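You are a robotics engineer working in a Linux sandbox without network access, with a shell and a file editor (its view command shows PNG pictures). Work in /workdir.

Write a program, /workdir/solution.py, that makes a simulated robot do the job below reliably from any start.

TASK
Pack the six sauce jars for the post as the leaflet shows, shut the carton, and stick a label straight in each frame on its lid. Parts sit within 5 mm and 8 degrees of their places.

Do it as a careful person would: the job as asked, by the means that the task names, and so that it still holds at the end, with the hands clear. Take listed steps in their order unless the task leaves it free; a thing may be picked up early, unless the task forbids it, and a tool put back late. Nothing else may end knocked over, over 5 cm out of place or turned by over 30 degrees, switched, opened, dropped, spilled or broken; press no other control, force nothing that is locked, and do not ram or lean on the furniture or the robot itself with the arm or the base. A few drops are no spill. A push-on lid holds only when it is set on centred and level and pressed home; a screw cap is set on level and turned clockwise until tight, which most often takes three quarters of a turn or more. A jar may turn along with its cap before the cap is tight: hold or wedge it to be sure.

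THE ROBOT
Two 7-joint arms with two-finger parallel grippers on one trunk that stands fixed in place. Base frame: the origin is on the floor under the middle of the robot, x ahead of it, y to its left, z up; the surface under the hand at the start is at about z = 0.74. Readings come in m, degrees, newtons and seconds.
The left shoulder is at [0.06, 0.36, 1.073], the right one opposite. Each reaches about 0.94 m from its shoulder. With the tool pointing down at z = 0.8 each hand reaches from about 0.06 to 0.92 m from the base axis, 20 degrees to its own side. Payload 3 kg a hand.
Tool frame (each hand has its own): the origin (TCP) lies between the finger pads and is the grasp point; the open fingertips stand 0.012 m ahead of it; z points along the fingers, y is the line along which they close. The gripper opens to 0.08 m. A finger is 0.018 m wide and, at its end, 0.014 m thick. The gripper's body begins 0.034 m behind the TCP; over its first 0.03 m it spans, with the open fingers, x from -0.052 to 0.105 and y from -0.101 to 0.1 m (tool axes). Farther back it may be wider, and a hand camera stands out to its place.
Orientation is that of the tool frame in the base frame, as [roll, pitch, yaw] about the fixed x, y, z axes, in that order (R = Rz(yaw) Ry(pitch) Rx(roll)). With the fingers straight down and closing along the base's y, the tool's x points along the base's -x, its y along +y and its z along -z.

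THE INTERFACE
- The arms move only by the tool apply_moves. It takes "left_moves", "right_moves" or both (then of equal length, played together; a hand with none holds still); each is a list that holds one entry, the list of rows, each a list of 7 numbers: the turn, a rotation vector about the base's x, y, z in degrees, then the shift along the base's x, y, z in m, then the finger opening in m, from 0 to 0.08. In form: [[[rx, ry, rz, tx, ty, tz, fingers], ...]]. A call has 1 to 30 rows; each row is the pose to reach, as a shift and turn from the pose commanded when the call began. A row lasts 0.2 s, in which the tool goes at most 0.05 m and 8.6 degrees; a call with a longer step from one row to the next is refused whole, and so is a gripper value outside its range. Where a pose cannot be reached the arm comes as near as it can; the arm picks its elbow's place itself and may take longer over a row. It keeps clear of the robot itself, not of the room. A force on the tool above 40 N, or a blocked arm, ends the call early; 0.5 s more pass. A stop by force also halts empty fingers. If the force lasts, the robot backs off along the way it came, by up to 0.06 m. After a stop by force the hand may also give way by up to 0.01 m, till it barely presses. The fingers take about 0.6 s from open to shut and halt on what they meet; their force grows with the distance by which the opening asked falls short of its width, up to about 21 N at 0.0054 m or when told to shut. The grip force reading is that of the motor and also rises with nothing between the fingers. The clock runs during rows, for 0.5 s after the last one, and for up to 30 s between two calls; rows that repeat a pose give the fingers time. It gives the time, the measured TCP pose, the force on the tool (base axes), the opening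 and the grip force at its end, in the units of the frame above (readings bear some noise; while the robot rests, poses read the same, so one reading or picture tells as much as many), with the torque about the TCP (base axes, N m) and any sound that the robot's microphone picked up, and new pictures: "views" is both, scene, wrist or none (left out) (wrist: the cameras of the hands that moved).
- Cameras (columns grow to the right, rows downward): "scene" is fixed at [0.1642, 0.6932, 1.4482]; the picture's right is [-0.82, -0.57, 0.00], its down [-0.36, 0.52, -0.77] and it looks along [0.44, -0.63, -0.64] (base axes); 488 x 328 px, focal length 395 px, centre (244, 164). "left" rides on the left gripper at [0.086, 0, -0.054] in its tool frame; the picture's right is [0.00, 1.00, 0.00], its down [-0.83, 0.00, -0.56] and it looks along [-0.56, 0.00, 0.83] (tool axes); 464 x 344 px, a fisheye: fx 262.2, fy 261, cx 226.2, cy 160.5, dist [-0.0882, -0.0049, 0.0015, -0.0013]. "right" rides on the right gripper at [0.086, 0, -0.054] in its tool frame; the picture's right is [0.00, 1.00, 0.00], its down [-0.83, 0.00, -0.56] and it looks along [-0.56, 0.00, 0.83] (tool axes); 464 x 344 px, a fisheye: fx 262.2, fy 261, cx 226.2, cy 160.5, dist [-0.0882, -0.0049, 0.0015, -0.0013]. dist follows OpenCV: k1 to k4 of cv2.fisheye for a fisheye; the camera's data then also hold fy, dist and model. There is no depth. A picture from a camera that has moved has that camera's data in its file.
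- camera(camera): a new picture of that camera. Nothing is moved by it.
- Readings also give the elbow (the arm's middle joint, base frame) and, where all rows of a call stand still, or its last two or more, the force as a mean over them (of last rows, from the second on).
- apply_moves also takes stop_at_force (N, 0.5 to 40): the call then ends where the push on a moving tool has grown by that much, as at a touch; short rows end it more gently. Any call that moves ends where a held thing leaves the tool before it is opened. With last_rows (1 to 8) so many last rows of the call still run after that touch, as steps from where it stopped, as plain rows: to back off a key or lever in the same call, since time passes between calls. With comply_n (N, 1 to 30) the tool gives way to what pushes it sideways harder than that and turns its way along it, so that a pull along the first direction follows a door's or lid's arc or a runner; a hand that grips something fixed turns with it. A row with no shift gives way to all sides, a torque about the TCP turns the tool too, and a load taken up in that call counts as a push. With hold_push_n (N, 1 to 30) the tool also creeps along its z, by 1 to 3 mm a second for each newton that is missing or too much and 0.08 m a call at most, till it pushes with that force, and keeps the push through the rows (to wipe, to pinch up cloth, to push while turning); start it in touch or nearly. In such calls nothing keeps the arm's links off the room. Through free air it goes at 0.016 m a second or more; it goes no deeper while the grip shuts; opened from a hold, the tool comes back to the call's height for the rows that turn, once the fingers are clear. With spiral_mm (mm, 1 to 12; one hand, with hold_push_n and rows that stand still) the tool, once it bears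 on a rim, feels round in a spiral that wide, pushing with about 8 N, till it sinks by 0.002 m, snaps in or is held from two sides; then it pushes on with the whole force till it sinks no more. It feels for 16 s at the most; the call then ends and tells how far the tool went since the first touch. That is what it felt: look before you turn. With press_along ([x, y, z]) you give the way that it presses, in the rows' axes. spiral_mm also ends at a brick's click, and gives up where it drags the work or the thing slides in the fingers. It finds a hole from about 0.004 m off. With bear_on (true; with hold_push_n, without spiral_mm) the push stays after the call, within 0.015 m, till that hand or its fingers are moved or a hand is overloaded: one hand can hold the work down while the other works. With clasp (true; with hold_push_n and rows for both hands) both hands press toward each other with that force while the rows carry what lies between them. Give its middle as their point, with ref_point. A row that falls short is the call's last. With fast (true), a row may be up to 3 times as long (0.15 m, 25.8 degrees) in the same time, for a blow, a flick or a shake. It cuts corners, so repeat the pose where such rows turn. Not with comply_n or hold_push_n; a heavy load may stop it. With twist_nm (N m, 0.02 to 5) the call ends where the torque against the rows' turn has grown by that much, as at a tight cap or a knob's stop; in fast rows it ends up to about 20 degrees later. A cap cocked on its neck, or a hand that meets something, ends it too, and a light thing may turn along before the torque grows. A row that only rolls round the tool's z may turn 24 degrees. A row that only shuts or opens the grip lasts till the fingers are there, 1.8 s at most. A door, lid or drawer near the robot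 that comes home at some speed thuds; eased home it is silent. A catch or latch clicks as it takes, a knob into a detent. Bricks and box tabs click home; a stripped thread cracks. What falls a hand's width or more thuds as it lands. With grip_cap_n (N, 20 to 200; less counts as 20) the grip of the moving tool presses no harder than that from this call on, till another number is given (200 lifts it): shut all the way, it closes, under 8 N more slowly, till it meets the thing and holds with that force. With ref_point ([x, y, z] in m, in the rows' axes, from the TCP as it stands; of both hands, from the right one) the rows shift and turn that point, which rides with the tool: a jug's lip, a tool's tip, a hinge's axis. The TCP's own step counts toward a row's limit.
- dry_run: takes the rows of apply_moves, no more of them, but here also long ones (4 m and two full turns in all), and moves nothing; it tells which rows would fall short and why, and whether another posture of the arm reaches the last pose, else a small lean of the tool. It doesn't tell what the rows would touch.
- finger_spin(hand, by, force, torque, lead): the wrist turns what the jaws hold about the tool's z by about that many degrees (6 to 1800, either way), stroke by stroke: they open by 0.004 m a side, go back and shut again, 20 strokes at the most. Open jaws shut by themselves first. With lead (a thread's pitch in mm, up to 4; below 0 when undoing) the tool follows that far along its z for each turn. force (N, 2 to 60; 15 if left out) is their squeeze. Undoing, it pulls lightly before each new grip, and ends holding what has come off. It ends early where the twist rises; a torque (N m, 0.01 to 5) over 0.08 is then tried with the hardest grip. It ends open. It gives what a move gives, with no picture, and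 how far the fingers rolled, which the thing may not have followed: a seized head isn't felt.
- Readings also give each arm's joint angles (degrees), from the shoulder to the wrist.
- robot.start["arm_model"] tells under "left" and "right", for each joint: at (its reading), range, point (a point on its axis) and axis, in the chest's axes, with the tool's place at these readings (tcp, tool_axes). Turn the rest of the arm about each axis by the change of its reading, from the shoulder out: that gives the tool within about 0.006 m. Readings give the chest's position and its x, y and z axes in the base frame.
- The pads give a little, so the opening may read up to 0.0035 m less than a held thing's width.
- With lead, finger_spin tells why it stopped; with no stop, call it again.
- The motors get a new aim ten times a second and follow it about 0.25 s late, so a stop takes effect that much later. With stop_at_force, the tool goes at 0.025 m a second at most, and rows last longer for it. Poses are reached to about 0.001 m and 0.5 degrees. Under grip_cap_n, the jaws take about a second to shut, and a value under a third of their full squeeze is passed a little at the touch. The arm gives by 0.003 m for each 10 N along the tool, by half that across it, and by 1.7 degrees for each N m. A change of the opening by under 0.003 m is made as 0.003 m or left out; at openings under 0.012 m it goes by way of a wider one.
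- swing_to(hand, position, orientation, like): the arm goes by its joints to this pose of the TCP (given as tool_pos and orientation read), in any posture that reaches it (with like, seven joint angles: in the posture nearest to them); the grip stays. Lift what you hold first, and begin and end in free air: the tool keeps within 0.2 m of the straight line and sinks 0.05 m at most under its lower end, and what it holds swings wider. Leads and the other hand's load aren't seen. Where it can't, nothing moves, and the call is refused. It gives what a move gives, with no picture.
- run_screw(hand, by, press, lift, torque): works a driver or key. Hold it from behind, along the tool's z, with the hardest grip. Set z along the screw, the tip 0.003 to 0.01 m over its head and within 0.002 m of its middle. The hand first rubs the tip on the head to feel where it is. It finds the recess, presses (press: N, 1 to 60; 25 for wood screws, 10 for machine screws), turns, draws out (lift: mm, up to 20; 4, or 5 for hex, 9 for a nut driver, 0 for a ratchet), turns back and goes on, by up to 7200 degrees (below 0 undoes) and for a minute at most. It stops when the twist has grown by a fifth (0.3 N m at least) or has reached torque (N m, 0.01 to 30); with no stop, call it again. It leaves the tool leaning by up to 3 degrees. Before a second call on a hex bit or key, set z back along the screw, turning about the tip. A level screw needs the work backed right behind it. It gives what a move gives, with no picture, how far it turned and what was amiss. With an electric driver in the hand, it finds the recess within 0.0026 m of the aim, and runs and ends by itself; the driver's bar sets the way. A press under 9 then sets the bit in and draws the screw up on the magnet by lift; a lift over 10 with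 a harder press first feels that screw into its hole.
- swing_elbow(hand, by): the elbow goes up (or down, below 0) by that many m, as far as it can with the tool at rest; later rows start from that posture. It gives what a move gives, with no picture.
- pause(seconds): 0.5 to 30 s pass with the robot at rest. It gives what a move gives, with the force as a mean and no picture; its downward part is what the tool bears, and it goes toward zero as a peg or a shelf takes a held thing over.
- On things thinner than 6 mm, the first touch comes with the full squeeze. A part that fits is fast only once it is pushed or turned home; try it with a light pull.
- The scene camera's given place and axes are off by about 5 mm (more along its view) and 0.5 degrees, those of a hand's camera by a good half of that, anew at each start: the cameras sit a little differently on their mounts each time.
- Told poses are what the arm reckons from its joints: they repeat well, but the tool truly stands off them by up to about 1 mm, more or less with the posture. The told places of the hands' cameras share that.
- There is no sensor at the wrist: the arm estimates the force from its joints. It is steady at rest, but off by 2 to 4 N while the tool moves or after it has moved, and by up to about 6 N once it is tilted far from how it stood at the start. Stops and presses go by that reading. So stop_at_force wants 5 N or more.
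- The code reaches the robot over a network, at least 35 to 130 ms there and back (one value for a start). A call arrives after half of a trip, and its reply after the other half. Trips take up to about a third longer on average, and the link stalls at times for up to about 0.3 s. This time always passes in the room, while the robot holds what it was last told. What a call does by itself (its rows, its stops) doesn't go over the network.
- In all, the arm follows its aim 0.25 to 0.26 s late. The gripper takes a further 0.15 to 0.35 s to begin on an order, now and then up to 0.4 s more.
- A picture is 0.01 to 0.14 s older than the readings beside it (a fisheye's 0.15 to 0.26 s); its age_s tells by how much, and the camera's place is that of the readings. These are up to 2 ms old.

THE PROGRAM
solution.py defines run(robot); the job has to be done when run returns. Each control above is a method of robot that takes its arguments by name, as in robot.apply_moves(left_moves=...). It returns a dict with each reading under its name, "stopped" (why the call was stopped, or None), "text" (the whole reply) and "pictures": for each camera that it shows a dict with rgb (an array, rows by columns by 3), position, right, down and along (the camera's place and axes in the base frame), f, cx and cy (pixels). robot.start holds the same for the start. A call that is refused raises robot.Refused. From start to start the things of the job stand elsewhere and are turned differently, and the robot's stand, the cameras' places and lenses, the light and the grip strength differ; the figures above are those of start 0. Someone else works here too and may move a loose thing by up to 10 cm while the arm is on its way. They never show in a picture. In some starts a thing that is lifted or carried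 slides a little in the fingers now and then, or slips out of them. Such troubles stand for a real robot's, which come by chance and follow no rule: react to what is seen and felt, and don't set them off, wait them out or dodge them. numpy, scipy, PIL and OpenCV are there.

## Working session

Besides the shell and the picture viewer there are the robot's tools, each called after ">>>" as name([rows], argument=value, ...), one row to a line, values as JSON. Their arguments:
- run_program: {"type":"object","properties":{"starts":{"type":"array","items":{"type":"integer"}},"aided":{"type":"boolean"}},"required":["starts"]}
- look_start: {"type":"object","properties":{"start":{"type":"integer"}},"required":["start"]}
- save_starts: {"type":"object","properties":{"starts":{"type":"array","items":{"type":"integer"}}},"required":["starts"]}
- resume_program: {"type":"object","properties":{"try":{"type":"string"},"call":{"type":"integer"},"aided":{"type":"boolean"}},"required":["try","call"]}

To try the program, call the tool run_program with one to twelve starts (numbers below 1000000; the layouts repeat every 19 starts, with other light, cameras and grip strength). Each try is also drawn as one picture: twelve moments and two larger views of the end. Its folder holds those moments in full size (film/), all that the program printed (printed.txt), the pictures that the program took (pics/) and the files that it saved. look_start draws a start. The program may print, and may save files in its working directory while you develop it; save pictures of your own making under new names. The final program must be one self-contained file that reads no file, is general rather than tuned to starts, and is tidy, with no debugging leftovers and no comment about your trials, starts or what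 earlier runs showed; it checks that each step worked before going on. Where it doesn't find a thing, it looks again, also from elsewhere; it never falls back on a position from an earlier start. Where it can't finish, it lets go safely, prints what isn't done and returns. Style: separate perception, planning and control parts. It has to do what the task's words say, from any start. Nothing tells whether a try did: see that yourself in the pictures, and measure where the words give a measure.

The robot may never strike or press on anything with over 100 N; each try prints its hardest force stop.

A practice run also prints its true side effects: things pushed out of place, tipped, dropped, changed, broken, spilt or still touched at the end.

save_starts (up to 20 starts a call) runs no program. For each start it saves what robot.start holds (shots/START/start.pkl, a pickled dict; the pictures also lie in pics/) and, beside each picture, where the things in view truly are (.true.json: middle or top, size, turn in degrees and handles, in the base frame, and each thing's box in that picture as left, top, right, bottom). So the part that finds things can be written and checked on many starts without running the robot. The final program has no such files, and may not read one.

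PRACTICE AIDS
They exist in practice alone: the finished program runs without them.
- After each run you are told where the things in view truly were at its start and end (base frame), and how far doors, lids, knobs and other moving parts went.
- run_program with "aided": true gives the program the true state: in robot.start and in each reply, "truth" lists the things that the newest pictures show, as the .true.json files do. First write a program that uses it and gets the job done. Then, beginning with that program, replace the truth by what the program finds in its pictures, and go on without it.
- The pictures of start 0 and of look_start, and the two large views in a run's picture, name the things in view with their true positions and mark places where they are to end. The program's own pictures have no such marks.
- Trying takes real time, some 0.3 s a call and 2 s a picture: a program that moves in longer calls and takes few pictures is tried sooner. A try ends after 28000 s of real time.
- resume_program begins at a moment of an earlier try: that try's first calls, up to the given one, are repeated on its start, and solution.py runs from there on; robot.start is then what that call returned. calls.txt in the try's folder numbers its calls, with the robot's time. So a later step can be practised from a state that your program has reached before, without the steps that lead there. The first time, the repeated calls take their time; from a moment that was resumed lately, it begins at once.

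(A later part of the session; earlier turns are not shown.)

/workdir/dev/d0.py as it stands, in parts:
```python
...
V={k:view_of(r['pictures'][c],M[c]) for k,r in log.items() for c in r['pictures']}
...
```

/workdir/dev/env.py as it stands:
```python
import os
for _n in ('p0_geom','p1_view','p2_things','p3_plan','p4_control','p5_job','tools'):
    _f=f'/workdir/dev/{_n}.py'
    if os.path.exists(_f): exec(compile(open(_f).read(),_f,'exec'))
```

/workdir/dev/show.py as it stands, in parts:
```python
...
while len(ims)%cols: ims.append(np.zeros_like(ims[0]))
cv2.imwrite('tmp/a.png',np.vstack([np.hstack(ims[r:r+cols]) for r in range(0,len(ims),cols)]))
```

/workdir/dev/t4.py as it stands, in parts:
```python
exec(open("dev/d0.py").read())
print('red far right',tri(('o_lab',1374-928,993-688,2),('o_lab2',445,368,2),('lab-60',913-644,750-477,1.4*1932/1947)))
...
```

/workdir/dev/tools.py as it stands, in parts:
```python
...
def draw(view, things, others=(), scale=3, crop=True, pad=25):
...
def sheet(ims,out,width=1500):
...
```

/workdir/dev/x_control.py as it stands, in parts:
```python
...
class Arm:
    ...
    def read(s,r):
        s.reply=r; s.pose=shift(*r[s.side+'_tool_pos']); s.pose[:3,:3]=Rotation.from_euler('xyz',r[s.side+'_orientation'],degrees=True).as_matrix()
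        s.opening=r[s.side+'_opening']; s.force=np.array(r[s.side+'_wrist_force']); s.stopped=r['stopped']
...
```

>>> run_program(starts=[0,2,3,4,5,6,7,9,10,11,12,13])

```text
start 0: the program ran to its end; ended at 9 s after 3 calls; force stops 0; side effects: none; picture: runs/010_start0/film.png
truly, at the start (base frame, m): jar carton middle [0.654, -0.001, 0.763], turned -90.0 degrees; foam pad middle [0.455, 0.018, 0.745], turned -100.0 degrees; long divider middle [0.535, 0.299, 0.764], turned -101.0 degrees; short divider middle [0.493, 0.307, 0.764], turned -101.0 degrees; short divider middle [0.452, 0.315, 0.764], turned -101.0 degrees; net sleeve middle [0.396, -0.159, 0.764], turned 85.0 degrees; sauce jar middle [0.586, -0.164, 0.775], turned -130.0 degrees; net sleeve middle [0.418, -0.246, 0.764], turned 107.0 degrees; sauce jar middle [0.59, -0.252, 0.775], turned -111.0 degrees; net sleeve middle [0.418, -0.33, 0.764], turned 124.0 degrees; sauce jar middle [0.586, -0.343, 0.775], turned -97.0 degrees; net sleeve middle [0.497, -0.129, 0.764], turned 118.0 degrees; sauce jar middle [0.698, -0.167, 0.775], turned -67.0 degrees; net sleeve middle [0.501, -0.212, 0.764], turned 170.0 degrees; sauce jar middle [0.708, -0.243, 0.775], turned -36.0 degrees; net sleeve middle [0.516, -0.337, 0.764], turned -172.0 degrees
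truly, at the end (base frame, m): jar carton middle [0.654, -0.001, 0.763], turned -90.0 degrees; foam pad middle [0.455, 0.018, 0.745], turned -100.0 degrees; long divider middle [0.535, 0.299, 0.764], turned -101.0 degrees; short divider middle [0.493, 0.307, 0.764], turned -101.0 degrees; short divider middle [0.452, 0.315, 0.764], turned -101.0 degrees; net sleeve middle [0.396, -0.159, 0.764], turned 85.0 degrees; sauce jar middle [0.586, -0.164, 0.775], turned -130.0 degrees; net sleeve middle [0.418, -0.246, 0.764], turned 107.0 degrees; sauce jar middle [0.59, -0.252, 0.775], turned -111.0 degrees; net sleeve middle [0.418, -0.33, 0.764], turned 124.0 degrees; sauce jar middle [0.586, -0.343, 0.775], turned -97.0 degrees; net sleeve middle [0.497, -0.129, 0.764], turned 118.0 degrees; sauce jar middle [0.698, -0.167, 0.775], turned -67.0 degrees; net sleeve middle [0.501, -0.212, 0.764], turned 170.0 degrees; sauce jar middle [0.708, -0.243, 0.775], turned -36.0 degrees; net sleeve middle [0.516, -0.337, 0.764], turned -172.0 degrees

start 2: the program ran to its end; ended at 9 s after 3 calls; force stops 0; side effects: none; picture: runs/010_start2/film.png
truly, at the start (base frame, m): jar carton middle [0.713, 0.096, 0.763], turned -95.0 degrees; foam pad middle [0.516, 0.138, 0.745], turned 19.0 degrees; long divider middle [0.537, 0.365, 0.764], turned -88.0 degrees; short divider middle [0.495, 0.363, 0.764], turned -88.0 degrees; short divider middle [0.453, 0.362, 0.764], turned -88.0 degrees; net sleeve middle [0.447, -0.027, 0.764], turned -41.0 degrees; sauce jar middle [0.646, -0.06, 0.775], turned -145.0 degrees; net sleeve middle [0.421, -0.134, 0.764], turned 24.0 degrees; sauce jar middle [0.611, -0.155, 0.775], turned -109.0 degrees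; net sleeve middle [0.527, -0.24, 0.764], turned 11.0 degrees; sauce jar middle [0.615, -0.234, 0.775], turned -96.0 degrees; net sleeve middle [0.545, -0.069, 0.764], turned -172.0 degrees; sauce jar middle [0.76, -0.052, 0.775], turned -83.0 degrees; net sleeve middle [0.512, -0.156, 0.764], turned 45.0 degrees; sauce jar middle [0.689, -0.165, 0.775], turned -45.0 degrees; net sleeve middle [0.823, -0.221, 0.764], turned -137.0 degrees
truly, at the end (base frame, m): jar carton middle [0.713, 0.096, 0.763], turned -95.0 degrees; foam pad middle [0.516, 0.138, 0.745], turned 19.0 degrees; long divider middle [0.537, 0.365, 0.764], turned -88.0 degrees; short divider middle [0.495, 0.363, 0.764], turned -88.0 degrees; short divider middle [0.453, 0.362, 0.764], turned -88.0 degrees; net sleeve middle [0.447, -0.027, 0.764], turned -41.0 degrees; sauce jar middle [0.646, -0.06, 0.775], turned -145.0 degrees; net sleeve middle [0.421, -0.134, 0.764], turned 24.0 degrees; sauce jar middle [0.611, -0.155, 0.775], turned -109.0 degrees; net sleeve middle [0.527, -0.24, 0.764], turned 11.0 degrees; sauce jar middle [0.615, -0.234, 0.775], turned -96.0 degrees; net sleeve middle [0.545, -0.069, 0.764], turned -172.0 degrees; sauce jar middle [0.76, -0.052, 0.775], turned -83.0 degrees; net sleeve middle [0.512, -0.156, 0.764], turned 45.0 degrees; sauce jar middle [0.689, -0.165, 0.775], turned -45.0 degrees; net sleeve middle [0.823, -0.221, 0.764], turned -137.0 degrees

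start 3: the program ran to its end; ended at 9 s after 3 calls; force stops 0; side effects: none; picture: runs/010_start3/film.png
truly, at the start (base frame, m): jar carton middle [0.658, 0.06, 0.763], turned -94.0 degrees; foam pad middle [0.448, 0.055, 0.745], turned -98.0 degrees; long divider middle [0.492, 0.264, 0.764], turned -127.0 degrees; short divider middle [0.459, 0.29, 0.764], turned -127.0 degrees; short divider middle [0.425, 0.315, 0.764], turned -127.0 degrees; net sleeve middle [0.399, -0.101, 0.764], turned -93.0 degrees; sauce jar middle [0.585, -0.103, 0.775], turned -146.0 degrees; net sleeve middle [0.391, -0.182, 0.764], turned -40.0 degrees; sauce jar middle [0.578, -0.184, 0.775], turned -96.0 degrees; net sleeve middle [0.413, -0.273, 0.764], turned 128.0 degrees; sauce jar middle [0.735, -0.276, 0.775], turned -97.0 degrees; net sleeve middle [0.498, -0.092, 0.764], turned -125.0 degrees; sauce jar middle [0.713, -0.109, 0.775], turned -54.0 degrees; net sleeve middle [0.495, -0.181, 0.764], turned 144.0 degrees; sauce jar middle [0.73, -0.206, 0.775], turned -30.0 degrees; net sleeve middle [0.547, -0.305, 0.764], turned 3.0 degrees
truly, at the end (base frame, m): jar carton middle [0.658, 0.06, 0.763], turned -94.0 degrees; foam pad middle [0.448, 0.055, 0.745], turned -98.0 degrees; long divider middle [0.492, 0.264, 0.764], turned -127.0 degrees; short divider middle [0.459, 0.29, 0.764], turned -127.0 degrees; short divider middle [0.425, 0.315, 0.764], turned -127.0 degrees; net sleeve middle [0.399, -0.101, 0.764], turned -93.0 degrees; sauce jar middle [0.585, -0.103, 0.775], turned -146.0 degrees; net sleeve middle [0.391, -0.182, 0.764], turned -40.0 degrees; sauce jar middle [0.578, -0.184, 0.775], turned -96.0 degrees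; net sleeve middle [0.413, -0.273, 0.764], turned 128.0 degrees; sauce jar middle [0.735, -0.276, 0.775], turned -97.0 degrees; net sleeve middle [0.498, -0.092, 0.764], turned -125.0 degrees; sauce jar middle [0.713, -0.109, 0.775], turned -54.0 degrees; net sleeve middle [0.495, -0.181, 0.764], turned 144.0 degrees; sauce jar middle [0.73, -0.206, 0.775], turned -30.0 degrees; net sleeve middle [0.547, -0.305, 0.764], turned 3.0 degrees

start 4: the program ran to its end; ended at 9 s after 3 calls; force stops 0; side effects: none; picture: runs/010_start4/film.png
truly, at the start (base frame, m): jar carton middle [0.608, 0.007, 0.763], turned -90.0 degrees; foam pad middle [0.408, 0.02, 0.745], turned 119.0 degrees; long divider middle [0.435, 0.236, 0.764], turned -124.0 degrees; short divider middle [0.4, 0.26, 0.764], turned -124.0 degrees; short divider middle [0.365, 0.284, 0.764], turned -124.0 degrees; net sleeve middle [0.367, -0.157, 0.764], turned 97.0 degrees; sauce jar middle [0.601, 0.173, 0.775], turned -14.0 degrees; net sleeve middle [0.339, -0.24, 0.764], turned 29.0 degrees; sauce jar middle [0.542, -0.195, 0.775], turned -105.0 degrees; net sleeve middle [0.358, -0.328, 0.764], turned 120.0 degrees; sauce jar middle [0.592, -0.333, 0.775], turned 23.0 degrees; net sleeve middle [0.452, -0.144, 0.764], turned 138.0 degrees; sauce jar middle [0.677, -0.165, 0.775], turned -77.0 degrees; net sleeve middle [0.433, -0.245, 0.764], turned 172.0 degrees; sauce jar middle [0.679, -0.234, 0.775], turned -78.0 degrees; net sleeve middle [0.443, -0.319, 0.764], turned -175.0 degrees
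truly, at the end (base frame, m): jar carton middle [0.608, 0.007, 0.763], turned -90.0 degrees; foam pad middle [0.408, 0.02, 0.745], turned 119.0 degrees; long divider middle [0.435, 0.236, 0.764], turned -124.0 degrees; short divider middle [0.4, 0.26, 0.764], turned -124.0 degrees; short divider middle [0.365, 0.284, 0.764], turned -124.0 degrees; net sleeve middle [0.367, -0.157, 0.764], turned 97.0 degrees; sauce jar middle [0.601, 0.173, 0.775], turned -14.0 degrees; net sleeve middle [0.339, -0.24, 0.764], turned 29.0 degrees; sauce jar middle [0.542, -0.195, 0.775], turned -105.0 degrees; net sleeve middle [0.358, -0.328, 0.764], turned 120.0 degrees; sauce jar middle [0.592, -0.333, 0.775], turned 23.0 degrees; net sleeve middle [0.452, -0.144, 0.764], turned 138.0 degrees; sauce jar middle [0.677, -0.165, 0.775], turned -77.0 degrees; net sleeve middle [0.433, -0.245, 0.764], turned 172.0 degrees; sauce jar middle [0.679, -0.234, 0.775], turned -78.0 degrees; net sleeve middle [0.443, -0.319, 0.764], turned -175.0 degrees

start 5: the program ran to its end; ended at 9 s after 3 calls; force stops 0; side effects: none; picture: runs/010_start5/film.png
truly, at the start (base frame, m): jar carton middle [0.56, 0.106, 0.763], turned -89.0 degrees; foam pad middle [0.403, 0.077, 0.745], turned -95.0 degrees; long divider middle [0.385, 0.38, 0.764], turned -90.0 degrees; short divider middle [0.343, 0.38, 0.764], turned -90.0 degrees; short divider middle [0.301, 0.38, 0.764], turned -90.0 degrees; net sleeve middle [0.29, -0.066, 0.764], turned 90.0 degrees; sauce jar middle [0.538, -0.063, 0.775], turned -95.0 degrees; net sleeve middle [0.315, -0.142, 0.764], turned 88.0 degrees; sauce jar middle [0.496, -0.188, 0.775], turned -88.0 degrees; net sleeve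 middle [0.259, -0.228, 0.764], turned -28.0 degrees; sauce jar middle [0.486, -0.266, 0.775], turned -64.0 degrees; net sleeve middle [0.407, -0.224, 0.764], turned -82.0 degrees; sauce jar middle [0.618, -0.051, 0.775], turned -83.0 degrees; net sleeve middle [0.405, -0.124, 0.764], turned 136.0 degrees; sauce jar middle [0.59, -0.17, 0.775], turned 97.0 degrees; net sleeve middle [0.672, -0.235, 0.764], turned 52.0 degrees
truly, at the end (base frame, m): jar carton middle [0.56, 0.106, 0.763], turned -89.0 degrees; foam pad middle [0.403, 0.077, 0.745], turned -95.0 degrees; long divider middle [0.385, 0.38, 0.764], turned -90.0 degrees; short divider middle [0.343, 0.38, 0.764], turned -90.0 degrees; short divider middle [0.301, 0.38, 0.764], turned -90.0 degrees; net sleeve middle [0.29, -0.066, 0.764], turned 90.0 degrees; sauce jar middle [0.538, -0.063, 0.775], turned -95.0 degrees; net sleeve middle [0.315, -0.142, 0.764], turned 88.0 degrees; sauce jar middle [0.496, -0.188, 0.775], turned -88.0 degrees; net sleeve middle [0.259, -0.228, 0.764], turned -28.0 degrees; sauce jar middle [0.486, -0.266, 0.775], turned -64.0 degrees; net sleeve middle [0.407, -0.224, 0.764], turned -82.0 degrees; sauce jar middle [0.618, -0.051, 0.775], turned -83.0 degrees; net sleeve middle [0.405, -0.124, 0.764], turned 136.0 degrees; sauce jar middle [0.59, -0.17, 0.775], turned 97.0 degrees; net sleeve middle [0.672, -0.235, 0.764], turned 52.0 degrees

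start 6: the program ran to its end; ended at 9 s after 3 calls; force stops 0; side effects: none; picture: runs/010_start6/film.png
truly, at the start (base frame, m): jar carton middle [0.615, -0.028, 0.763], turned -111.0 degrees; foam pad middle [0.381, -0.056, 0.745], turned -93.0 degrees; long divider middle [0.454, 0.157, 0.764], turned -82.0 degrees; short divider middle [0.413, 0.152, 0.764], turned -82.0 degrees; short divider middle [0.371, 0.146, 0.764], turned -82.0 degrees; net sleeve middle [0.351, -0.228, 0.764], turned 134.0 degrees; sauce jar middle [0.68, -0.2, 0.775], turned -16.0 degrees; net sleeve middle [0.455, -0.38, 0.764], turned -11.0 degrees; sauce jar middle [0.532, -0.291, 0.775], turned 8.0 degrees; net sleeve middle [0.363, -0.351, 0.764], turned 119.0 degrees; sauce jar middle [0.553, -0.394, 0.775], turned 145.0 degrees; net sleeve middle [0.465, -0.202, 0.764], turned 6.0 degrees; sauce jar middle [0.751, -0.383, 0.775], turned 59.0 degrees; net sleeve middle [0.452, -0.296, 0.764], turned 158.0 degrees; sauce jar middle [0.673, -0.27, 0.775], turned -75.0 degrees; net sleeve middle [0.575, -0.202, 0.764], turned 93.0 degrees
truly, at the end (base frame, m): jar carton middle [0.615, -0.028, 0.763], turned -111.0 degrees; foam pad middle [0.381, -0.056, 0.745], turned -93.0 degrees; long divider middle [0.454, 0.157, 0.764], turned -82.0 degrees; short divider middle [0.413, 0.152, 0.764], turned -82.0 degrees; short divider middle [0.371, 0.146, 0.764], turned -82.0 degrees; net sleeve middle [0.351, -0.228, 0.764], turned 134.0 degrees; sauce jar middle [0.68, -0.2, 0.775], turned -16.0 degrees; net sleeve middle [0.455, -0.38, 0.764], turned -11.0 degrees; sauce jar middle [0.532, -0.291, 0.775], turned 8.0 degrees; net sleeve middle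 [0.363, -0.351, 0.764], turned 119.0 degrees; sauce jar middle [0.553, -0.394, 0.775], turned 145.0 degrees; net sleeve middle [0.465, -0.202, 0.764], turned 6.0 degrees; sauce jar middle [0.751, -0.383, 0.775], turned 59.0 degrees; net sleeve middle [0.452, -0.296, 0.764], turned 158.0 degrees; sauce jar middle [0.673, -0.27, 0.775], turned -75.0 degrees; net sleeve middle [0.575, -0.202, 0.764], turned 93.0 degrees

start 7: the program ran to its end; ended at 9 s after 3 calls; force stops 0; side effects: none; picture: runs/010_start7/film.png
truly, at the start (base frame, m): jar carton middle [0.564, 0.152, 0.763], turned -84.0 degrees; foam pad middle [0.314, 0.192, 0.745], turned -92.0 degrees; long divider middle [0.411, 0.351, 0.764], turned -97.0 degrees; short divider middle [0.369, 0.357, 0.764], turned -97.0 degrees; short divider middle [0.328, 0.362, 0.764], turned -97.0 degrees; net sleeve middle [0.314, 0.042, 0.764], turned -61.0 degrees; sauce jar middle [0.506, -0.004, 0.775], turned -159.0 degrees; net sleeve middle [0.323, -0.081, 0.764], turned 141.0 degrees; sauce jar middle [0.522, -0.127, 0.775], turned 150.0 degrees; net sleeve middle [0.31, -0.232, 0.764], turned 132.0 degrees; sauce jar middle [0.475, -0.206, 0.775], turned -93.0 degrees; net sleeve middle [0.422, 0.022, 0.764], turned 127.0 degrees; sauce jar middle [0.586, -0.013, 0.775], turned -83.0 degrees; net sleeve middle [0.412, -0.095, 0.764], turned -30.0 degrees; sauce jar middle [0.604, -0.114, 0.775], turned -103.0 degrees; net sleeve middle [0.398, -0.188, 0.764], turned 167.0 degrees
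truly, at the end (base frame, m): jar carton middle [0.564, 0.152, 0.763], turned -84.0 degrees; foam pad middle [0.314, 0.192, 0.745], turned -92.0 degrees; long divider middle [0.411, 0.351, 0.764], turned -97.0 degrees; short divider middle [0.369, 0.357, 0.764], turned -97.0 degrees; short divider middle [0.328, 0.362, 0.764], turned -97.0 degrees; net sleeve middle [0.314, 0.042, 0.764], turned -61.0 degrees; sauce jar middle [0.506, -0.004, 0.775], turned -159.0 degrees; net sleeve middle [0.323, -0.081, 0.764], turned 141.0 degrees; sauce jar middle [0.522, -0.127, 0.775], turned 150.0 degrees; net sleeve middle [0.31, -0.232, 0.764], turned 132.0 degrees; sauce jar middle [0.475, -0.206, 0.775], turned -93.0 degrees; net sleeve middle [0.422, 0.022, 0.764], turned 127.0 degrees; sauce jar middle [0.586, -0.013, 0.775], turned -83.0 degrees; net sleeve middle [0.412, -0.095, 0.764], turned -30.0 degrees; sauce jar middle [0.604, -0.114, 0.775], turned -103.0 degrees; net sleeve middle [0.398, -0.188, 0.764], turned 167.0 degrees

start 9: the program ran to its end; ended at 9 s after 3 calls; force stops 0; side effects: none; picture: runs/010_start9/film.png
truly, at the start (base frame, m): jar carton middle [0.615, 0.16, 0.763], turned -89.0 degrees; foam pad middle [0.416, 0.18, 0.745], turned -103.0 degrees; long divider middle [0.459, 0.421, 0.764], turned -68.0 degrees; short divider middle [0.42, 0.405, 0.764], turned -68.0 degrees; short divider middle [0.381, 0.39, 0.764], turned -68.0 degrees; net sleeve middle [0.36, 0.014, 0.764], turned 97.0 degrees; sauce jar middle [0.566, -0.003, 0.775], turned -138.0 degrees; net sleeve middle [0.342, -0.101, 0.764], turned -3.0 degrees; sauce jar middle [0.542, -0.104, 0.775], turned -127.0 degrees; net sleeve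 middle [0.373, -0.183, 0.764], turned -7.0 degrees; sauce jar middle [0.545, -0.194, 0.775], turned 142.0 degrees; net sleeve middle [0.445, 0.021, 0.764], turned 93.0 degrees; sauce jar middle [0.651, -0.011, 0.775], turned -81.0 degrees; net sleeve middle [0.43, -0.075, 0.764], turned 149.0 degrees; sauce jar middle [0.642, -0.082, 0.775], turned -54.0 degrees; net sleeve middle [0.449, -0.188, 0.764], turned -173.0 degrees
truly, at the end (base frame, m): jar carton middle [0.615, 0.16, 0.763], turned -89.0 degrees; foam pad middle [0.416, 0.18, 0.745], turned -103.0 degrees; long divider middle [0.459, 0.421, 0.764], turned -68.0 degrees; short divider middle [0.42, 0.405, 0.764], turned -68.0 degrees; short divider middle [0.381, 0.39, 0.764], turned -68.0 degrees; net sleeve middle [0.36, 0.014, 0.764], turned 97.0 degrees; sauce jar middle [0.566, -0.003, 0.775], turned -138.0 degrees; net sleeve middle [0.342, -0.101, 0.764], turned -3.0 degrees; sauce jar middle [0.542, -0.104, 0.775], turned -127.0 degrees; net sleeve middle [0.373, -0.183, 0.764], turned -7.0 degrees; sauce jar middle [0.545, -0.194, 0.775], turned 142.0 degrees; net sleeve middle [0.445, 0.021, 0.764], turned 93.0 degrees; sauce jar middle [0.651, -0.011, 0.775], turned -81.0 degrees; net sleeve middle [0.43, -0.075, 0.764], turned 149.0 degrees; sauce jar middle [0.642, -0.082, 0.775], turned -54.0 degrees; net sleeve middle [0.449, -0.188, 0.764], turned -173.0 degrees

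start 10: the program ran to its end; ended at 9 s after 3 calls; force stops 0; side effects: none; picture: runs/010_start10/film.png
truly, at the start (base frame, m): jar carton middle [0.607, 0.062, 0.763], turned -91.0 degrees; foam pad middle [0.416, 0.097, 0.745], turned -106.0 degrees; long divider middle [0.476, 0.314, 0.764], turned -81.0 degrees; short divider middle [0.434, 0.307, 0.764], turned -81.0 degrees; short divider middle [0.393, 0.301, 0.764], turned -81.0 degrees; net sleeve middle [0.357, -0.066, 0.764], turned 93.0 degrees; sauce jar middle [0.536, -0.104, 0.775], turned -159.0 degrees; net sleeve middle [0.35, -0.185, 0.764], turned 109.0 degrees; sauce jar middle [0.529, -0.249, 0.775], turned 90.0 degrees; net sleeve middle [0.364, -0.272, 0.764], turned 111.0 degrees; sauce jar middle [0.523, -0.311, 0.775], turned -88.0 degrees; net sleeve middle [0.441, -0.064, 0.764], turned 152.0 degrees; sauce jar middle [0.618, -0.166, 0.775], turned 13.0 degrees; net sleeve middle [0.442, -0.169, 0.764], turned 135.0 degrees; sauce jar middle [0.69, -0.256, 0.775], turned -3.0 degrees; net sleeve middle [0.442, -0.257, 0.764], turned -175.0 degrees
truly, at the end (base frame, m): jar carton middle [0.607, 0.062, 0.763], turned -91.0 degrees; foam pad middle [0.416, 0.097, 0.745], turned -106.0 degrees; long divider middle [0.476, 0.314, 0.764], turned -81.0 degrees; short divider middle [0.434, 0.307, 0.764], turned -81.0 degrees; short divider middle [0.393, 0.301, 0.764], turned -81.0 degrees; net sleeve middle [0.357, -0.066, 0.764], turned 93.0 degrees; sauce jar middle [0.536, -0.104, 0.775], turned -159.0 degrees; net sleeve middle [0.35, -0.185, 0.764], turned 109.0 degrees; sauce jar middle [0.529, -0.249, 0.775], turned 90.0 degrees; net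 sleeve middle [0.364, -0.272, 0.764], turned 111.0 degrees; sauce jar middle [0.523, -0.311, 0.775], turned -88.0 degrees; net sleeve middle [0.441, -0.064, 0.764], turned 152.0 degrees; sauce jar middle [0.618, -0.166, 0.775], turned 13.0 degrees; net sleeve middle [0.442, -0.169, 0.764], turned 135.0 degrees; sauce jar middle [0.69, -0.256, 0.775], turned -3.0 degrees; net sleeve middle [0.442, -0.257, 0.764], turned -175.0 degrees

start 11: the program ran to its end; ended at 9 s after 3 calls; force stops 0; side effects: none; picture: runs/010_start11/film.png
truly, at the start (base frame, m): jar carton middle [0.677, -0.034, 0.763], turned -96.0 degrees; foam pad middle [0.497, -0.06, 0.745], turned 93.0 degrees; long divider middle [0.553, 0.176, 0.764], turned -77.0 degrees; short divider middle [0.512, 0.167, 0.764], turned -77.0 degrees; short divider middle [0.471, 0.158, 0.764], turned -77.0 degrees; net sleeve middle [0.462, -0.2, 0.764], turned 94.0 degrees; sauce jar middle [0.649, -0.205, 0.775], turned -140.0 degrees; net sleeve middle [0.453, -0.283, 0.764], turned -115.0 degrees; sauce jar middle [0.648, -0.293, 0.775], turned -117.0 degrees; net sleeve middle [0.494, -0.38, 0.764], turned 115.0 degrees; sauce jar middle [0.662, -0.371, 0.775], turned 95.0 degrees; net sleeve middle [0.548, -0.208, 0.764], turned 133.0 degrees; sauce jar middle [0.746, -0.196, 0.775], turned -75.0 degrees; net sleeve middle [0.552, -0.296, 0.764], turned 158.0 degrees; sauce jar middle [0.746, -0.282, 0.775], turned -54.0 degrees; net sleeve middle [0.584, -0.38, 0.764], turned 160.0 degrees
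truly, at the end (base frame, m): jar carton middle [0.677, -0.034, 0.763], turned -96.0 degrees; foam pad middle [0.497, -0.06, 0.745], turned 93.0 degrees; long divider middle [0.553, 0.176, 0.764], turned -77.0 degrees; short divider middle [0.512, 0.167, 0.764], turned -77.0 degrees; short divider middle [0.471, 0.158, 0.764], turned -77.0 degrees; net sleeve middle [0.462, -0.2, 0.764], turned 94.0 degrees; sauce jar middle [0.649, -0.205, 0.775], turned -140.0 degrees; net sleeve middle [0.453, -0.283, 0.764], turned -115.0 degrees; sauce jar middle [0.648, -0.293, 0.775], turned -117.0 degrees; net sleeve middle [0.494, -0.38, 0.764], turned 115.0 degrees; sauce jar middle [0.662, -0.371, 0.775], turned 95.0 degrees; net sleeve middle [0.548, -0.208, 0.764], turned 133.0 degrees; sauce jar middle [0.746, -0.196, 0.775], turned -75.0 degrees; net sleeve middle [0.552, -0.296, 0.764], turned 158.0 degrees; sauce jar middle [0.746, -0.282, 0.775], turned -54.0 degrees; net sleeve middle [0.584, -0.38, 0.764], turned 160.0 degrees

start 12: the program ran to its end; ended at 9 s after 3 calls; force stops 0; side effects: none; picture: runs/010_start12/film.png
truly, at the start (base frame, m): jar carton middle [0.645, -0.059, 0.763], turned -89.0 degrees; foam pad middle [0.472, 0.028, 0.745], turned -78.0 degrees; long divider middle [0.522, 0.247, 0.764], turned -89.0 degrees; short divider middle [0.48, 0.246, 0.764], turned -89.0 degrees; short divider middle [0.438, 0.245, 0.764], turned -89.0 degrees; net sleeve middle [0.386, -0.167, 0.764], turned 58.0 degrees; sauce jar middle [0.598, -0.215, 0.775], turned -140.0 degrees; net sleeve middle [0.407, -0.25, 0.764], turned 102.0 degrees; sauce jar middle [0.634, -0.318, 0.775], turned -38.0 degrees; net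 sleeve middle [0.43, -0.348, 0.764], turned 91.0 degrees; sauce jar middle [0.581, -0.389, 0.775], turned -80.0 degrees; net sleeve middle [0.503, -0.207, 0.764], turned 161.0 degrees; sauce jar middle [0.683, -0.207, 0.775], turned 32.0 degrees; net sleeve middle [0.543, -0.296, 0.764], turned 88.0 degrees; sauce jar middle [0.715, -0.285, 0.775], turned 24.0 degrees; net sleeve middle [0.5, -0.373, 0.764], turned 177.0 degrees
truly, at the end (base frame, m): jar carton middle [0.645, -0.059, 0.763], turned -89.0 degrees; foam pad middle [0.472, 0.028, 0.745], turned -78.0 degrees; long divider middle [0.522, 0.247, 0.764], turned -89.0 degrees; short divider middle [0.48, 0.246, 0.764], turned -89.0 degrees; short divider middle [0.438, 0.245, 0.764], turned -89.0 degrees; net sleeve middle [0.386, -0.167, 0.764], turned 58.0 degrees; sauce jar middle [0.598, -0.215, 0.775], turned -140.0 degrees; net sleeve middle [0.407, -0.25, 0.764], turned 102.0 degrees; sauce jar middle [0.634, -0.318, 0.775], turned -38.0 degrees; net sleeve middle [0.43, -0.348, 0.764], turned 91.0 degrees; sauce jar middle [0.581, -0.389, 0.775], turned -80.0 degrees; net sleeve middle [0.503, -0.207, 0.764], turned 161.0 degrees; sauce jar middle [0.683, -0.207, 0.775], turned 32.0 degrees; net sleeve middle [0.543, -0.296, 0.764], turned 88.0 degrees; sauce jar middle [0.715, -0.285, 0.775], turned 24.0 degrees; net sleeve middle [0.5, -0.373, 0.764], turned 177.0 degrees

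start 13: the program ran to its end; ended at 9 s after 3 calls; force stops 0; side effects: none; picture: runs/010_start13/film.png
truly, at the start (base frame, m): jar carton middle [0.626, 0.053, 0.763], turned -95.0 degrees; foam pad middle [0.428, 0.075, 0.745], turned -100.0 degrees; long divider middle [0.44, 0.285, 0.764], turned -100.0 degrees; short divider middle [0.399, 0.292, 0.764], turned -100.0 degrees; short divider middle [0.357, 0.299, 0.764], turned -100.0 degrees; net sleeve middle [0.375, -0.087, 0.764], turned 94.0 degrees; sauce jar middle [0.548, -0.115, 0.775], turned -140.0 degrees; net sleeve middle [0.36, -0.169, 0.764], turned -153.0 degrees; sauce jar middle [0.547, -0.196, 0.775], turned -117.0 degrees; net sleeve middle [0.368, -0.28, 0.764], turned 124.0 degrees; sauce jar middle [0.585, -0.269, 0.775], turned 169.0 degrees; net sleeve middle [0.465, -0.11, 0.764], turned -8.0 degrees; sauce jar middle [0.661, -0.098, 0.775], turned -65.0 degrees; net sleeve middle [0.454, -0.197, 0.764], turned 155.0 degrees; sauce jar middle [0.695, -0.218, 0.775], turned -77.0 degrees; net sleeve middle [0.713, -0.292, 0.764], turned 6.0 degrees
truly, at the end (base frame, m): jar carton middle [0.626, 0.053, 0.763], turned -95.0 degrees; foam pad middle [0.428, 0.075, 0.745], turned -100.0 degrees; long divider middle [0.44, 0.285, 0.764], turned -100.0 degrees; short divider middle [0.399, 0.292, 0.764], turned -100.0 degrees; short divider middle [0.357, 0.299, 0.764], turned -100.0 degrees; net sleeve middle [0.375, -0.087, 0.764], turned 94.0 degrees; sauce jar middle [0.548, -0.115, 0.775], turned -140.0 degrees; net sleeve middle [0.36, -0.169, 0.764], turned -153.0 degrees; sauce jar middle [0.547, -0.196, 0.775], turned -117.0 degrees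; net sleeve middle [0.368, -0.28, 0.764], turned 124.0 degrees; sauce jar middle [0.585, -0.269, 0.775], turned 169.0 degrees; net sleeve middle [0.465, -0.11, 0.764], turned -8.0 degrees; sauce jar middle [0.661, -0.098, 0.775], turned -65.0 degrees; net sleeve middle [0.454, -0.197, 0.764], turned 155.0 degrees; sauce jar middle [0.695, -0.218, 0.775], turned -77.0 degrees; net sleeve middle [0.713, -0.292, 0.764], turned 6.0 degrees
```

```bash
cd /workdir; ls -la --time-style=full-iso runs/010_start*/log.pkl | cut -c45-; cat runs/010*/printed.txt
```

```text
08:12:17.673854486 +0000 runs/010_start0/log.pkl
08:12:42.056428028 +0000 runs/010_start10/log.pkl
08:11:50.977094445 +0000 runs/010_start11/log.pkl
08:11:51.061581701 +0000 runs/010_start12/log.pkl
08:11:50.289973971 +0000 runs/010_start13/log.pkl
08:12:41.687692730 +0000 runs/010_start2/log.pkl
08:12:18.027598833 +0000 runs/010_start3/log.pkl
08:12:17.640426861 +0000 runs/010_start4/log.pkl
08:12:18.220986352 +0000 runs/010_start5/log.pkl
08:12:41.433512201 +0000 runs/010_start6/log.pkl
08:11:47.719371251 +0000 runs/010_start7/log.pkl
08:12:40.346074201 +0000 runs/010_start9/log.pkl
```

>>> run_program(starts=[14,15,16,17,18])

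```text
start 14: the program ran to its end; ended at 9 s after 3 calls; force stops 0; side effects: none; picture: runs/011_start14/film.png
truly, at the start (base frame, m): jar carton middle [0.545, 0.011, 0.763], turned -95.0 degrees; foam pad middle [0.35, 0.026, 0.745], turned -90.0 degrees; long divider middle [0.402, 0.253, 0.764], turned -84.0 degrees; short divider middle [0.36, 0.248, 0.764], turned -84.0 degrees; short divider middle [0.318, 0.244, 0.764], turned -84.0 degrees; net sleeve middle [0.306, -0.127, 0.764], turned 90.0 degrees; sauce jar middle [0.485, -0.15, 0.775], turned -144.0 degrees; net sleeve middle [0.289, -0.223, 0.764], turned -4.0 degrees; sauce jar middle [0.602, -0.35, 0.775], turned 1.0 degrees; net sleeve middle [0.308, -0.322, 0.764], turned 116.0 degrees; sauce jar middle [0.527, -0.351, 0.775], turned -88.0 degrees; net sleeve middle [0.398, -0.165, 0.764], turned 150.0 degrees; sauce jar middle [0.586, -0.162, 0.775], turned 107.0 degrees; net sleeve middle [0.395, -0.245, 0.764], turned 97.0 degrees; sauce jar middle [0.615, -0.26, 0.775], turned -147.0 degrees; net sleeve middle [0.414, -0.338, 0.764], turned 178.0 degrees
truly, at the end (base frame, m): jar carton middle [0.545, 0.011, 0.763], turned -95.0 degrees; foam pad middle [0.35, 0.026, 0.745], turned -90.0 degrees; long divider middle [0.402, 0.253, 0.764], turned -84.0 degrees; short divider middle [0.36, 0.248, 0.764], turned -84.0 degrees; short divider middle [0.318, 0.244, 0.764], turned -84.0 degrees; net sleeve middle [0.306, -0.127, 0.764], turned 90.0 degrees; sauce jar middle [0.485, -0.15, 0.775], turned -144.0 degrees; net sleeve middle [0.289, -0.223, 0.764], turned -4.0 degrees; sauce jar middle [0.602, -0.35, 0.775], turned 1.0 degrees; net sleeve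 middle [0.308, -0.322, 0.764], turned 116.0 degrees; sauce jar middle [0.527, -0.351, 0.775], turned -88.0 degrees; net sleeve middle [0.398, -0.165, 0.764], turned 150.0 degrees; sauce jar middle [0.586, -0.162, 0.775], turned 107.0 degrees; net sleeve middle [0.395, -0.245, 0.764], turned 97.0 degrees; sauce jar middle [0.615, -0.26, 0.775], turned -147.0 degrees; net sleeve middle [0.414, -0.338, 0.764], turned 178.0 degrees

start 15: the program ran to its end; ended at 9 s after 3 calls; force stops 0; side effects: none; picture: runs/011_start15/film.png
truly, at the start (base frame, m): jar carton middle [0.653, 0.1, 0.763], turned -91.0 degrees; foam pad middle [0.423, 0.09, 0.745], turned -96.0 degrees; long divider middle [0.503, 0.292, 0.764], turned -83.0 degrees; short divider middle [0.462, 0.287, 0.764], turned -83.0 degrees; short divider middle [0.42, 0.282, 0.764], turned -83.0 degrees; net sleeve middle [0.408, -0.074, 0.764], turned 174.0 degrees; sauce jar middle [0.653, -0.05, 0.775], turned -96.0 degrees; net sleeve middle [0.497, -0.055, 0.764], turned -36.0 degrees; sauce jar middle [0.668, -0.171, 0.775], turned -175.0 degrees; net sleeve middle [0.418, -0.23, 0.764], turned 124.0 degrees; sauce jar middle [0.596, -0.169, 0.775], turned -107.0 degrees; net sleeve middle [0.582, -0.055, 0.764], turned -174.0 degrees; sauce jar middle [0.721, -0.073, 0.775], turned -160.0 degrees; net sleeve middle [0.506, -0.151, 0.764], turned 158.0 degrees; sauce jar middle [0.819, -0.231, 0.775], turned -11.0 degrees; net sleeve middle [0.502, -0.23, 0.764], turned 175.0 degrees
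truly, at the end (base frame, m): jar carton middle [0.653, 0.1, 0.763], turned -91.0 degrees; foam pad middle [0.423, 0.09, 0.745], turned -96.0 degrees; long divider middle [0.503, 0.292, 0.764], turned -83.0 degrees; short divider middle [0.462, 0.287, 0.764], turned -83.0 degrees; short divider middle [0.42, 0.282, 0.764], turned -83.0 degrees; net sleeve middle [0.408, -0.074, 0.764], turned 174.0 degrees; sauce jar middle [0.653, -0.05, 0.775], turned -96.0 degrees; net sleeve middle [0.497, -0.055, 0.764], turned -36.0 degrees; sauce jar middle [0.668, -0.171, 0.775], turned -175.0 degrees; net sleeve middle [0.418, -0.23, 0.764], turned 124.0 degrees; sauce jar middle [0.596, -0.169, 0.775], turned -107.0 degrees; net sleeve middle [0.582, -0.055, 0.764], turned -174.0 degrees; sauce jar middle [0.721, -0.073, 0.775], turned -160.0 degrees; net sleeve middle [0.506, -0.151, 0.764], turned 158.0 degrees; sauce jar middle [0.819, -0.231, 0.775], turned -11.0 degrees; net sleeve middle [0.502, -0.23, 0.764], turned 175.0 degrees

start 16: the program ran to its end; ended at 9 s after 3 calls; force stops 0; side effects: none; picture: runs/011_start16/film.png
truly, at the start (base frame, m): jar carton middle [0.615, 0.096, 0.763], turned -95.0 degrees; foam pad middle [0.425, 0.131, 0.745], turned 113.0 degrees; long divider middle [0.471, 0.352, 0.764], turned -73.0 degrees; short divider middle [0.431, 0.339, 0.764], turned -73.0 degrees; short divider middle [0.391, 0.326, 0.764], turned -73.0 degrees; net sleeve middle [0.349, -0.031, 0.764], turned -90.0 degrees; sauce jar middle [0.543, -0.082, 0.775], turned 14.0 degrees; net sleeve middle [0.366, -0.145, 0.764], turned 110.0 degrees; sauce jar middle [0.552, -0.161, 0.775], turned 161.0 degrees; net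 sleeve middle [0.37, -0.235, 0.764], turned 124.0 degrees; sauce jar middle [0.587, -0.238, 0.775], turned 46.0 degrees; net sleeve middle [0.426, -0.06, 0.764], turned 158.0 degrees; sauce jar middle [0.657, -0.065, 0.775], turned -39.0 degrees; net sleeve middle [0.466, -0.151, 0.764], turned 165.0 degrees; sauce jar middle [0.649, -0.155, 0.775], turned -103.0 degrees; net sleeve middle [0.455, -0.243, 0.764], turned 170.0 degrees
truly, at the end (base frame, m): jar carton middle [0.615, 0.096, 0.763], turned -95.0 degrees; foam pad middle [0.425, 0.131, 0.745], turned 113.0 degrees; long divider middle [0.471, 0.352, 0.764], turned -73.0 degrees; short divider middle [0.431, 0.339, 0.764], turned -73.0 degrees; short divider middle [0.391, 0.326, 0.764], turned -73.0 degrees; net sleeve middle [0.349, -0.031, 0.764], turned -90.0 degrees; sauce jar middle [0.543, -0.082, 0.775], turned 14.0 degrees; net sleeve middle [0.366, -0.145, 0.764], turned 110.0 degrees; sauce jar middle [0.552, -0.161, 0.775], turned 161.0 degrees; net sleeve middle [0.37, -0.235, 0.764], turned 124.0 degrees; sauce jar middle [0.587, -0.238, 0.775], turned 46.0 degrees; net sleeve middle [0.426, -0.06, 0.764], turned 158.0 degrees; sauce jar middle [0.657, -0.065, 0.775], turned -39.0 degrees; net sleeve middle [0.466, -0.151, 0.764], turned 165.0 degrees; sauce jar middle [0.649, -0.155, 0.775], turned -103.0 degrees; net sleeve middle [0.455, -0.243, 0.764], turned 170.0 degrees

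start 17: the program ran to its end; ended at 9 s after 3 calls; force stops 0; side effects: none; picture: runs/011_start17/film.png
truly, at the start (base frame, m): jar carton middle [0.612, 0.005, 0.763], turned -82.0 degrees; foam pad middle [0.408, 0.027, 0.745], turned 69.0 degrees; long divider middle [0.467, 0.289, 0.764], turned -100.0 degrees; short divider middle [0.425, 0.297, 0.764], turned -100.0 degrees; short divider middle [0.384, 0.304, 0.764], turned -100.0 degrees; net sleeve middle [0.347, -0.162, 0.764], turned -107.0 degrees; sauce jar middle [0.556, -0.162, 0.775], turned -135.0 degrees; net sleeve middle [0.368, -0.246, 0.764], turned 107.0 degrees; sauce jar middle [0.538, -0.251, 0.775], turned -116.0 degrees; net sleeve middle [0.368, -0.33, 0.764], turned 124.0 degrees; sauce jar middle [0.567, -0.326, 0.775], turned 145.0 degrees; net sleeve middle [0.459, -0.132, 0.764], turned 160.0 degrees; sauce jar middle [0.773, -0.327, 0.775], turned -116.0 degrees; net sleeve middle [0.456, -0.231, 0.764], turned 151.0 degrees; sauce jar middle [0.637, -0.202, 0.775], turned -52.0 degrees; net sleeve middle [0.451, -0.326, 0.764], turned -179.0 degrees
truly, at the end (base frame, m): jar carton middle [0.612, 0.005, 0.763], turned -82.0 degrees; foam pad middle [0.408, 0.027, 0.745], turned 69.0 degrees; long divider middle [0.467, 0.289, 0.764], turned -100.0 degrees; short divider middle [0.425, 0.297, 0.764], turned -100.0 degrees; short divider middle [0.384, 0.304, 0.764], turned -100.0 degrees; net sleeve middle [0.347, -0.162, 0.764], turned -107.0 degrees; sauce jar middle [0.556, -0.162, 0.775], turned -135.0 degrees; net sleeve middle [0.368, -0.246, 0.764], turned 107.0 degrees; sauce jar middle [0.538, -0.251, 0.775], turned -116.0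 degrees; net sleeve middle [0.368, -0.33, 0.764], turned 124.0 degrees; sauce jar middle [0.567, -0.326, 0.775], turned 145.0 degrees; net sleeve middle [0.459, -0.132, 0.764], turned 160.0 degrees; sauce jar middle [0.773, -0.327, 0.775], turned -116.0 degrees; net sleeve middle [0.456, -0.231, 0.764], turned 151.0 degrees; sauce jar middle [0.637, -0.202, 0.775], turned -52.0 degrees; net sleeve middle [0.451, -0.326, 0.764], turned -179.0 degrees

start 18: the program ran to its end; ended at 9 s after 3 calls; force stops 0; side effects: none; picture: runs/011_start18/film.png
truly, at the start (base frame, m): jar carton middle [0.709, 0.059, 0.763], turned -86.0 degrees; foam pad middle [0.545, 0.051, 0.745], turned -89.0 degrees; long divider middle [0.544, 0.254, 0.764], turned -67.0 degrees; short divider middle [0.505, 0.238, 0.764], turned -67.0 degrees; short divider middle [0.466, 0.221, 0.764], turned -67.0 degrees; net sleeve middle [0.422, -0.051, 0.764], turned 152.0 degrees; sauce jar middle [0.635, -0.114, 0.775], turned -157.0 degrees; net sleeve middle [0.461, -0.17, 0.764], turned 99.0 degrees; sauce jar middle [0.707, -0.266, 0.775], turned 91.0 degrees; net sleeve middle [0.438, -0.268, 0.764], turned -80.0 degrees; sauce jar middle [0.803, -0.253, 0.775], turned 174.0 degrees; net sleeve middle [0.545, -0.109, 0.764], turned 159.0 degrees; sauce jar middle [0.725, -0.104, 0.775], turned 7.0 degrees; net sleeve middle [0.587, -0.193, 0.764], turned 167.0 degrees; sauce jar middle [0.71, -0.193, 0.775], turned -41.0 degrees; net sleeve middle [0.541, -0.288, 0.764], turned -63.0 degrees
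truly, at the end (base frame, m): jar carton middle [0.709, 0.059, 0.763], turned -86.0 degrees; foam pad middle [0.545, 0.051, 0.745], turned -89.0 degrees; long divider middle [0.544, 0.254, 0.764], turned -67.0 degrees; short divider middle [0.505, 0.238, 0.764], turned -67.0 degrees; short divider middle [0.466, 0.221, 0.764], turned -67.0 degrees; net sleeve middle [0.422, -0.051, 0.764], turned 152.0 degrees; sauce jar middle [0.635, -0.114, 0.775], turned -157.0 degrees; net sleeve middle [0.461, -0.17, 0.764], turned 99.0 degrees; sauce jar middle [0.707, -0.266, 0.775], turned 91.0 degrees; net sleeve middle [0.438, -0.268, 0.764], turned -80.0 degrees; sauce jar middle [0.803, -0.253, 0.775], turned 174.0 degrees; net sleeve middle [0.545, -0.109, 0.764], turned 159.0 degrees; sauce jar middle [0.725, -0.104, 0.775], turned 7.0 degrees; net sleeve middle [0.587, -0.193, 0.764], turned 167.0 degrees; sauce jar middle [0.71, -0.193, 0.775], turned -41.0 degrees; net sleeve middle [0.541, -0.288, 0.764], turned -63.0 degrees
```

```bash
cd /workdir; python3 - <<'E'
exec(open('dev/d0.py').read())
ks=['car50','div-56','slv0','jar0','lid-60','lab0']
sheet([cv2.putText(cv2.resize(draw(V[k],[],scale=3,crop=False),None,fx=0.47,fy=0.47,interpolation=cv2.INTER_AREA),k,(5,16),0,0.55,(0,255,255),2) for k in ks],'tmp/a.png',2000)
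E
```

```text
(no output)
```

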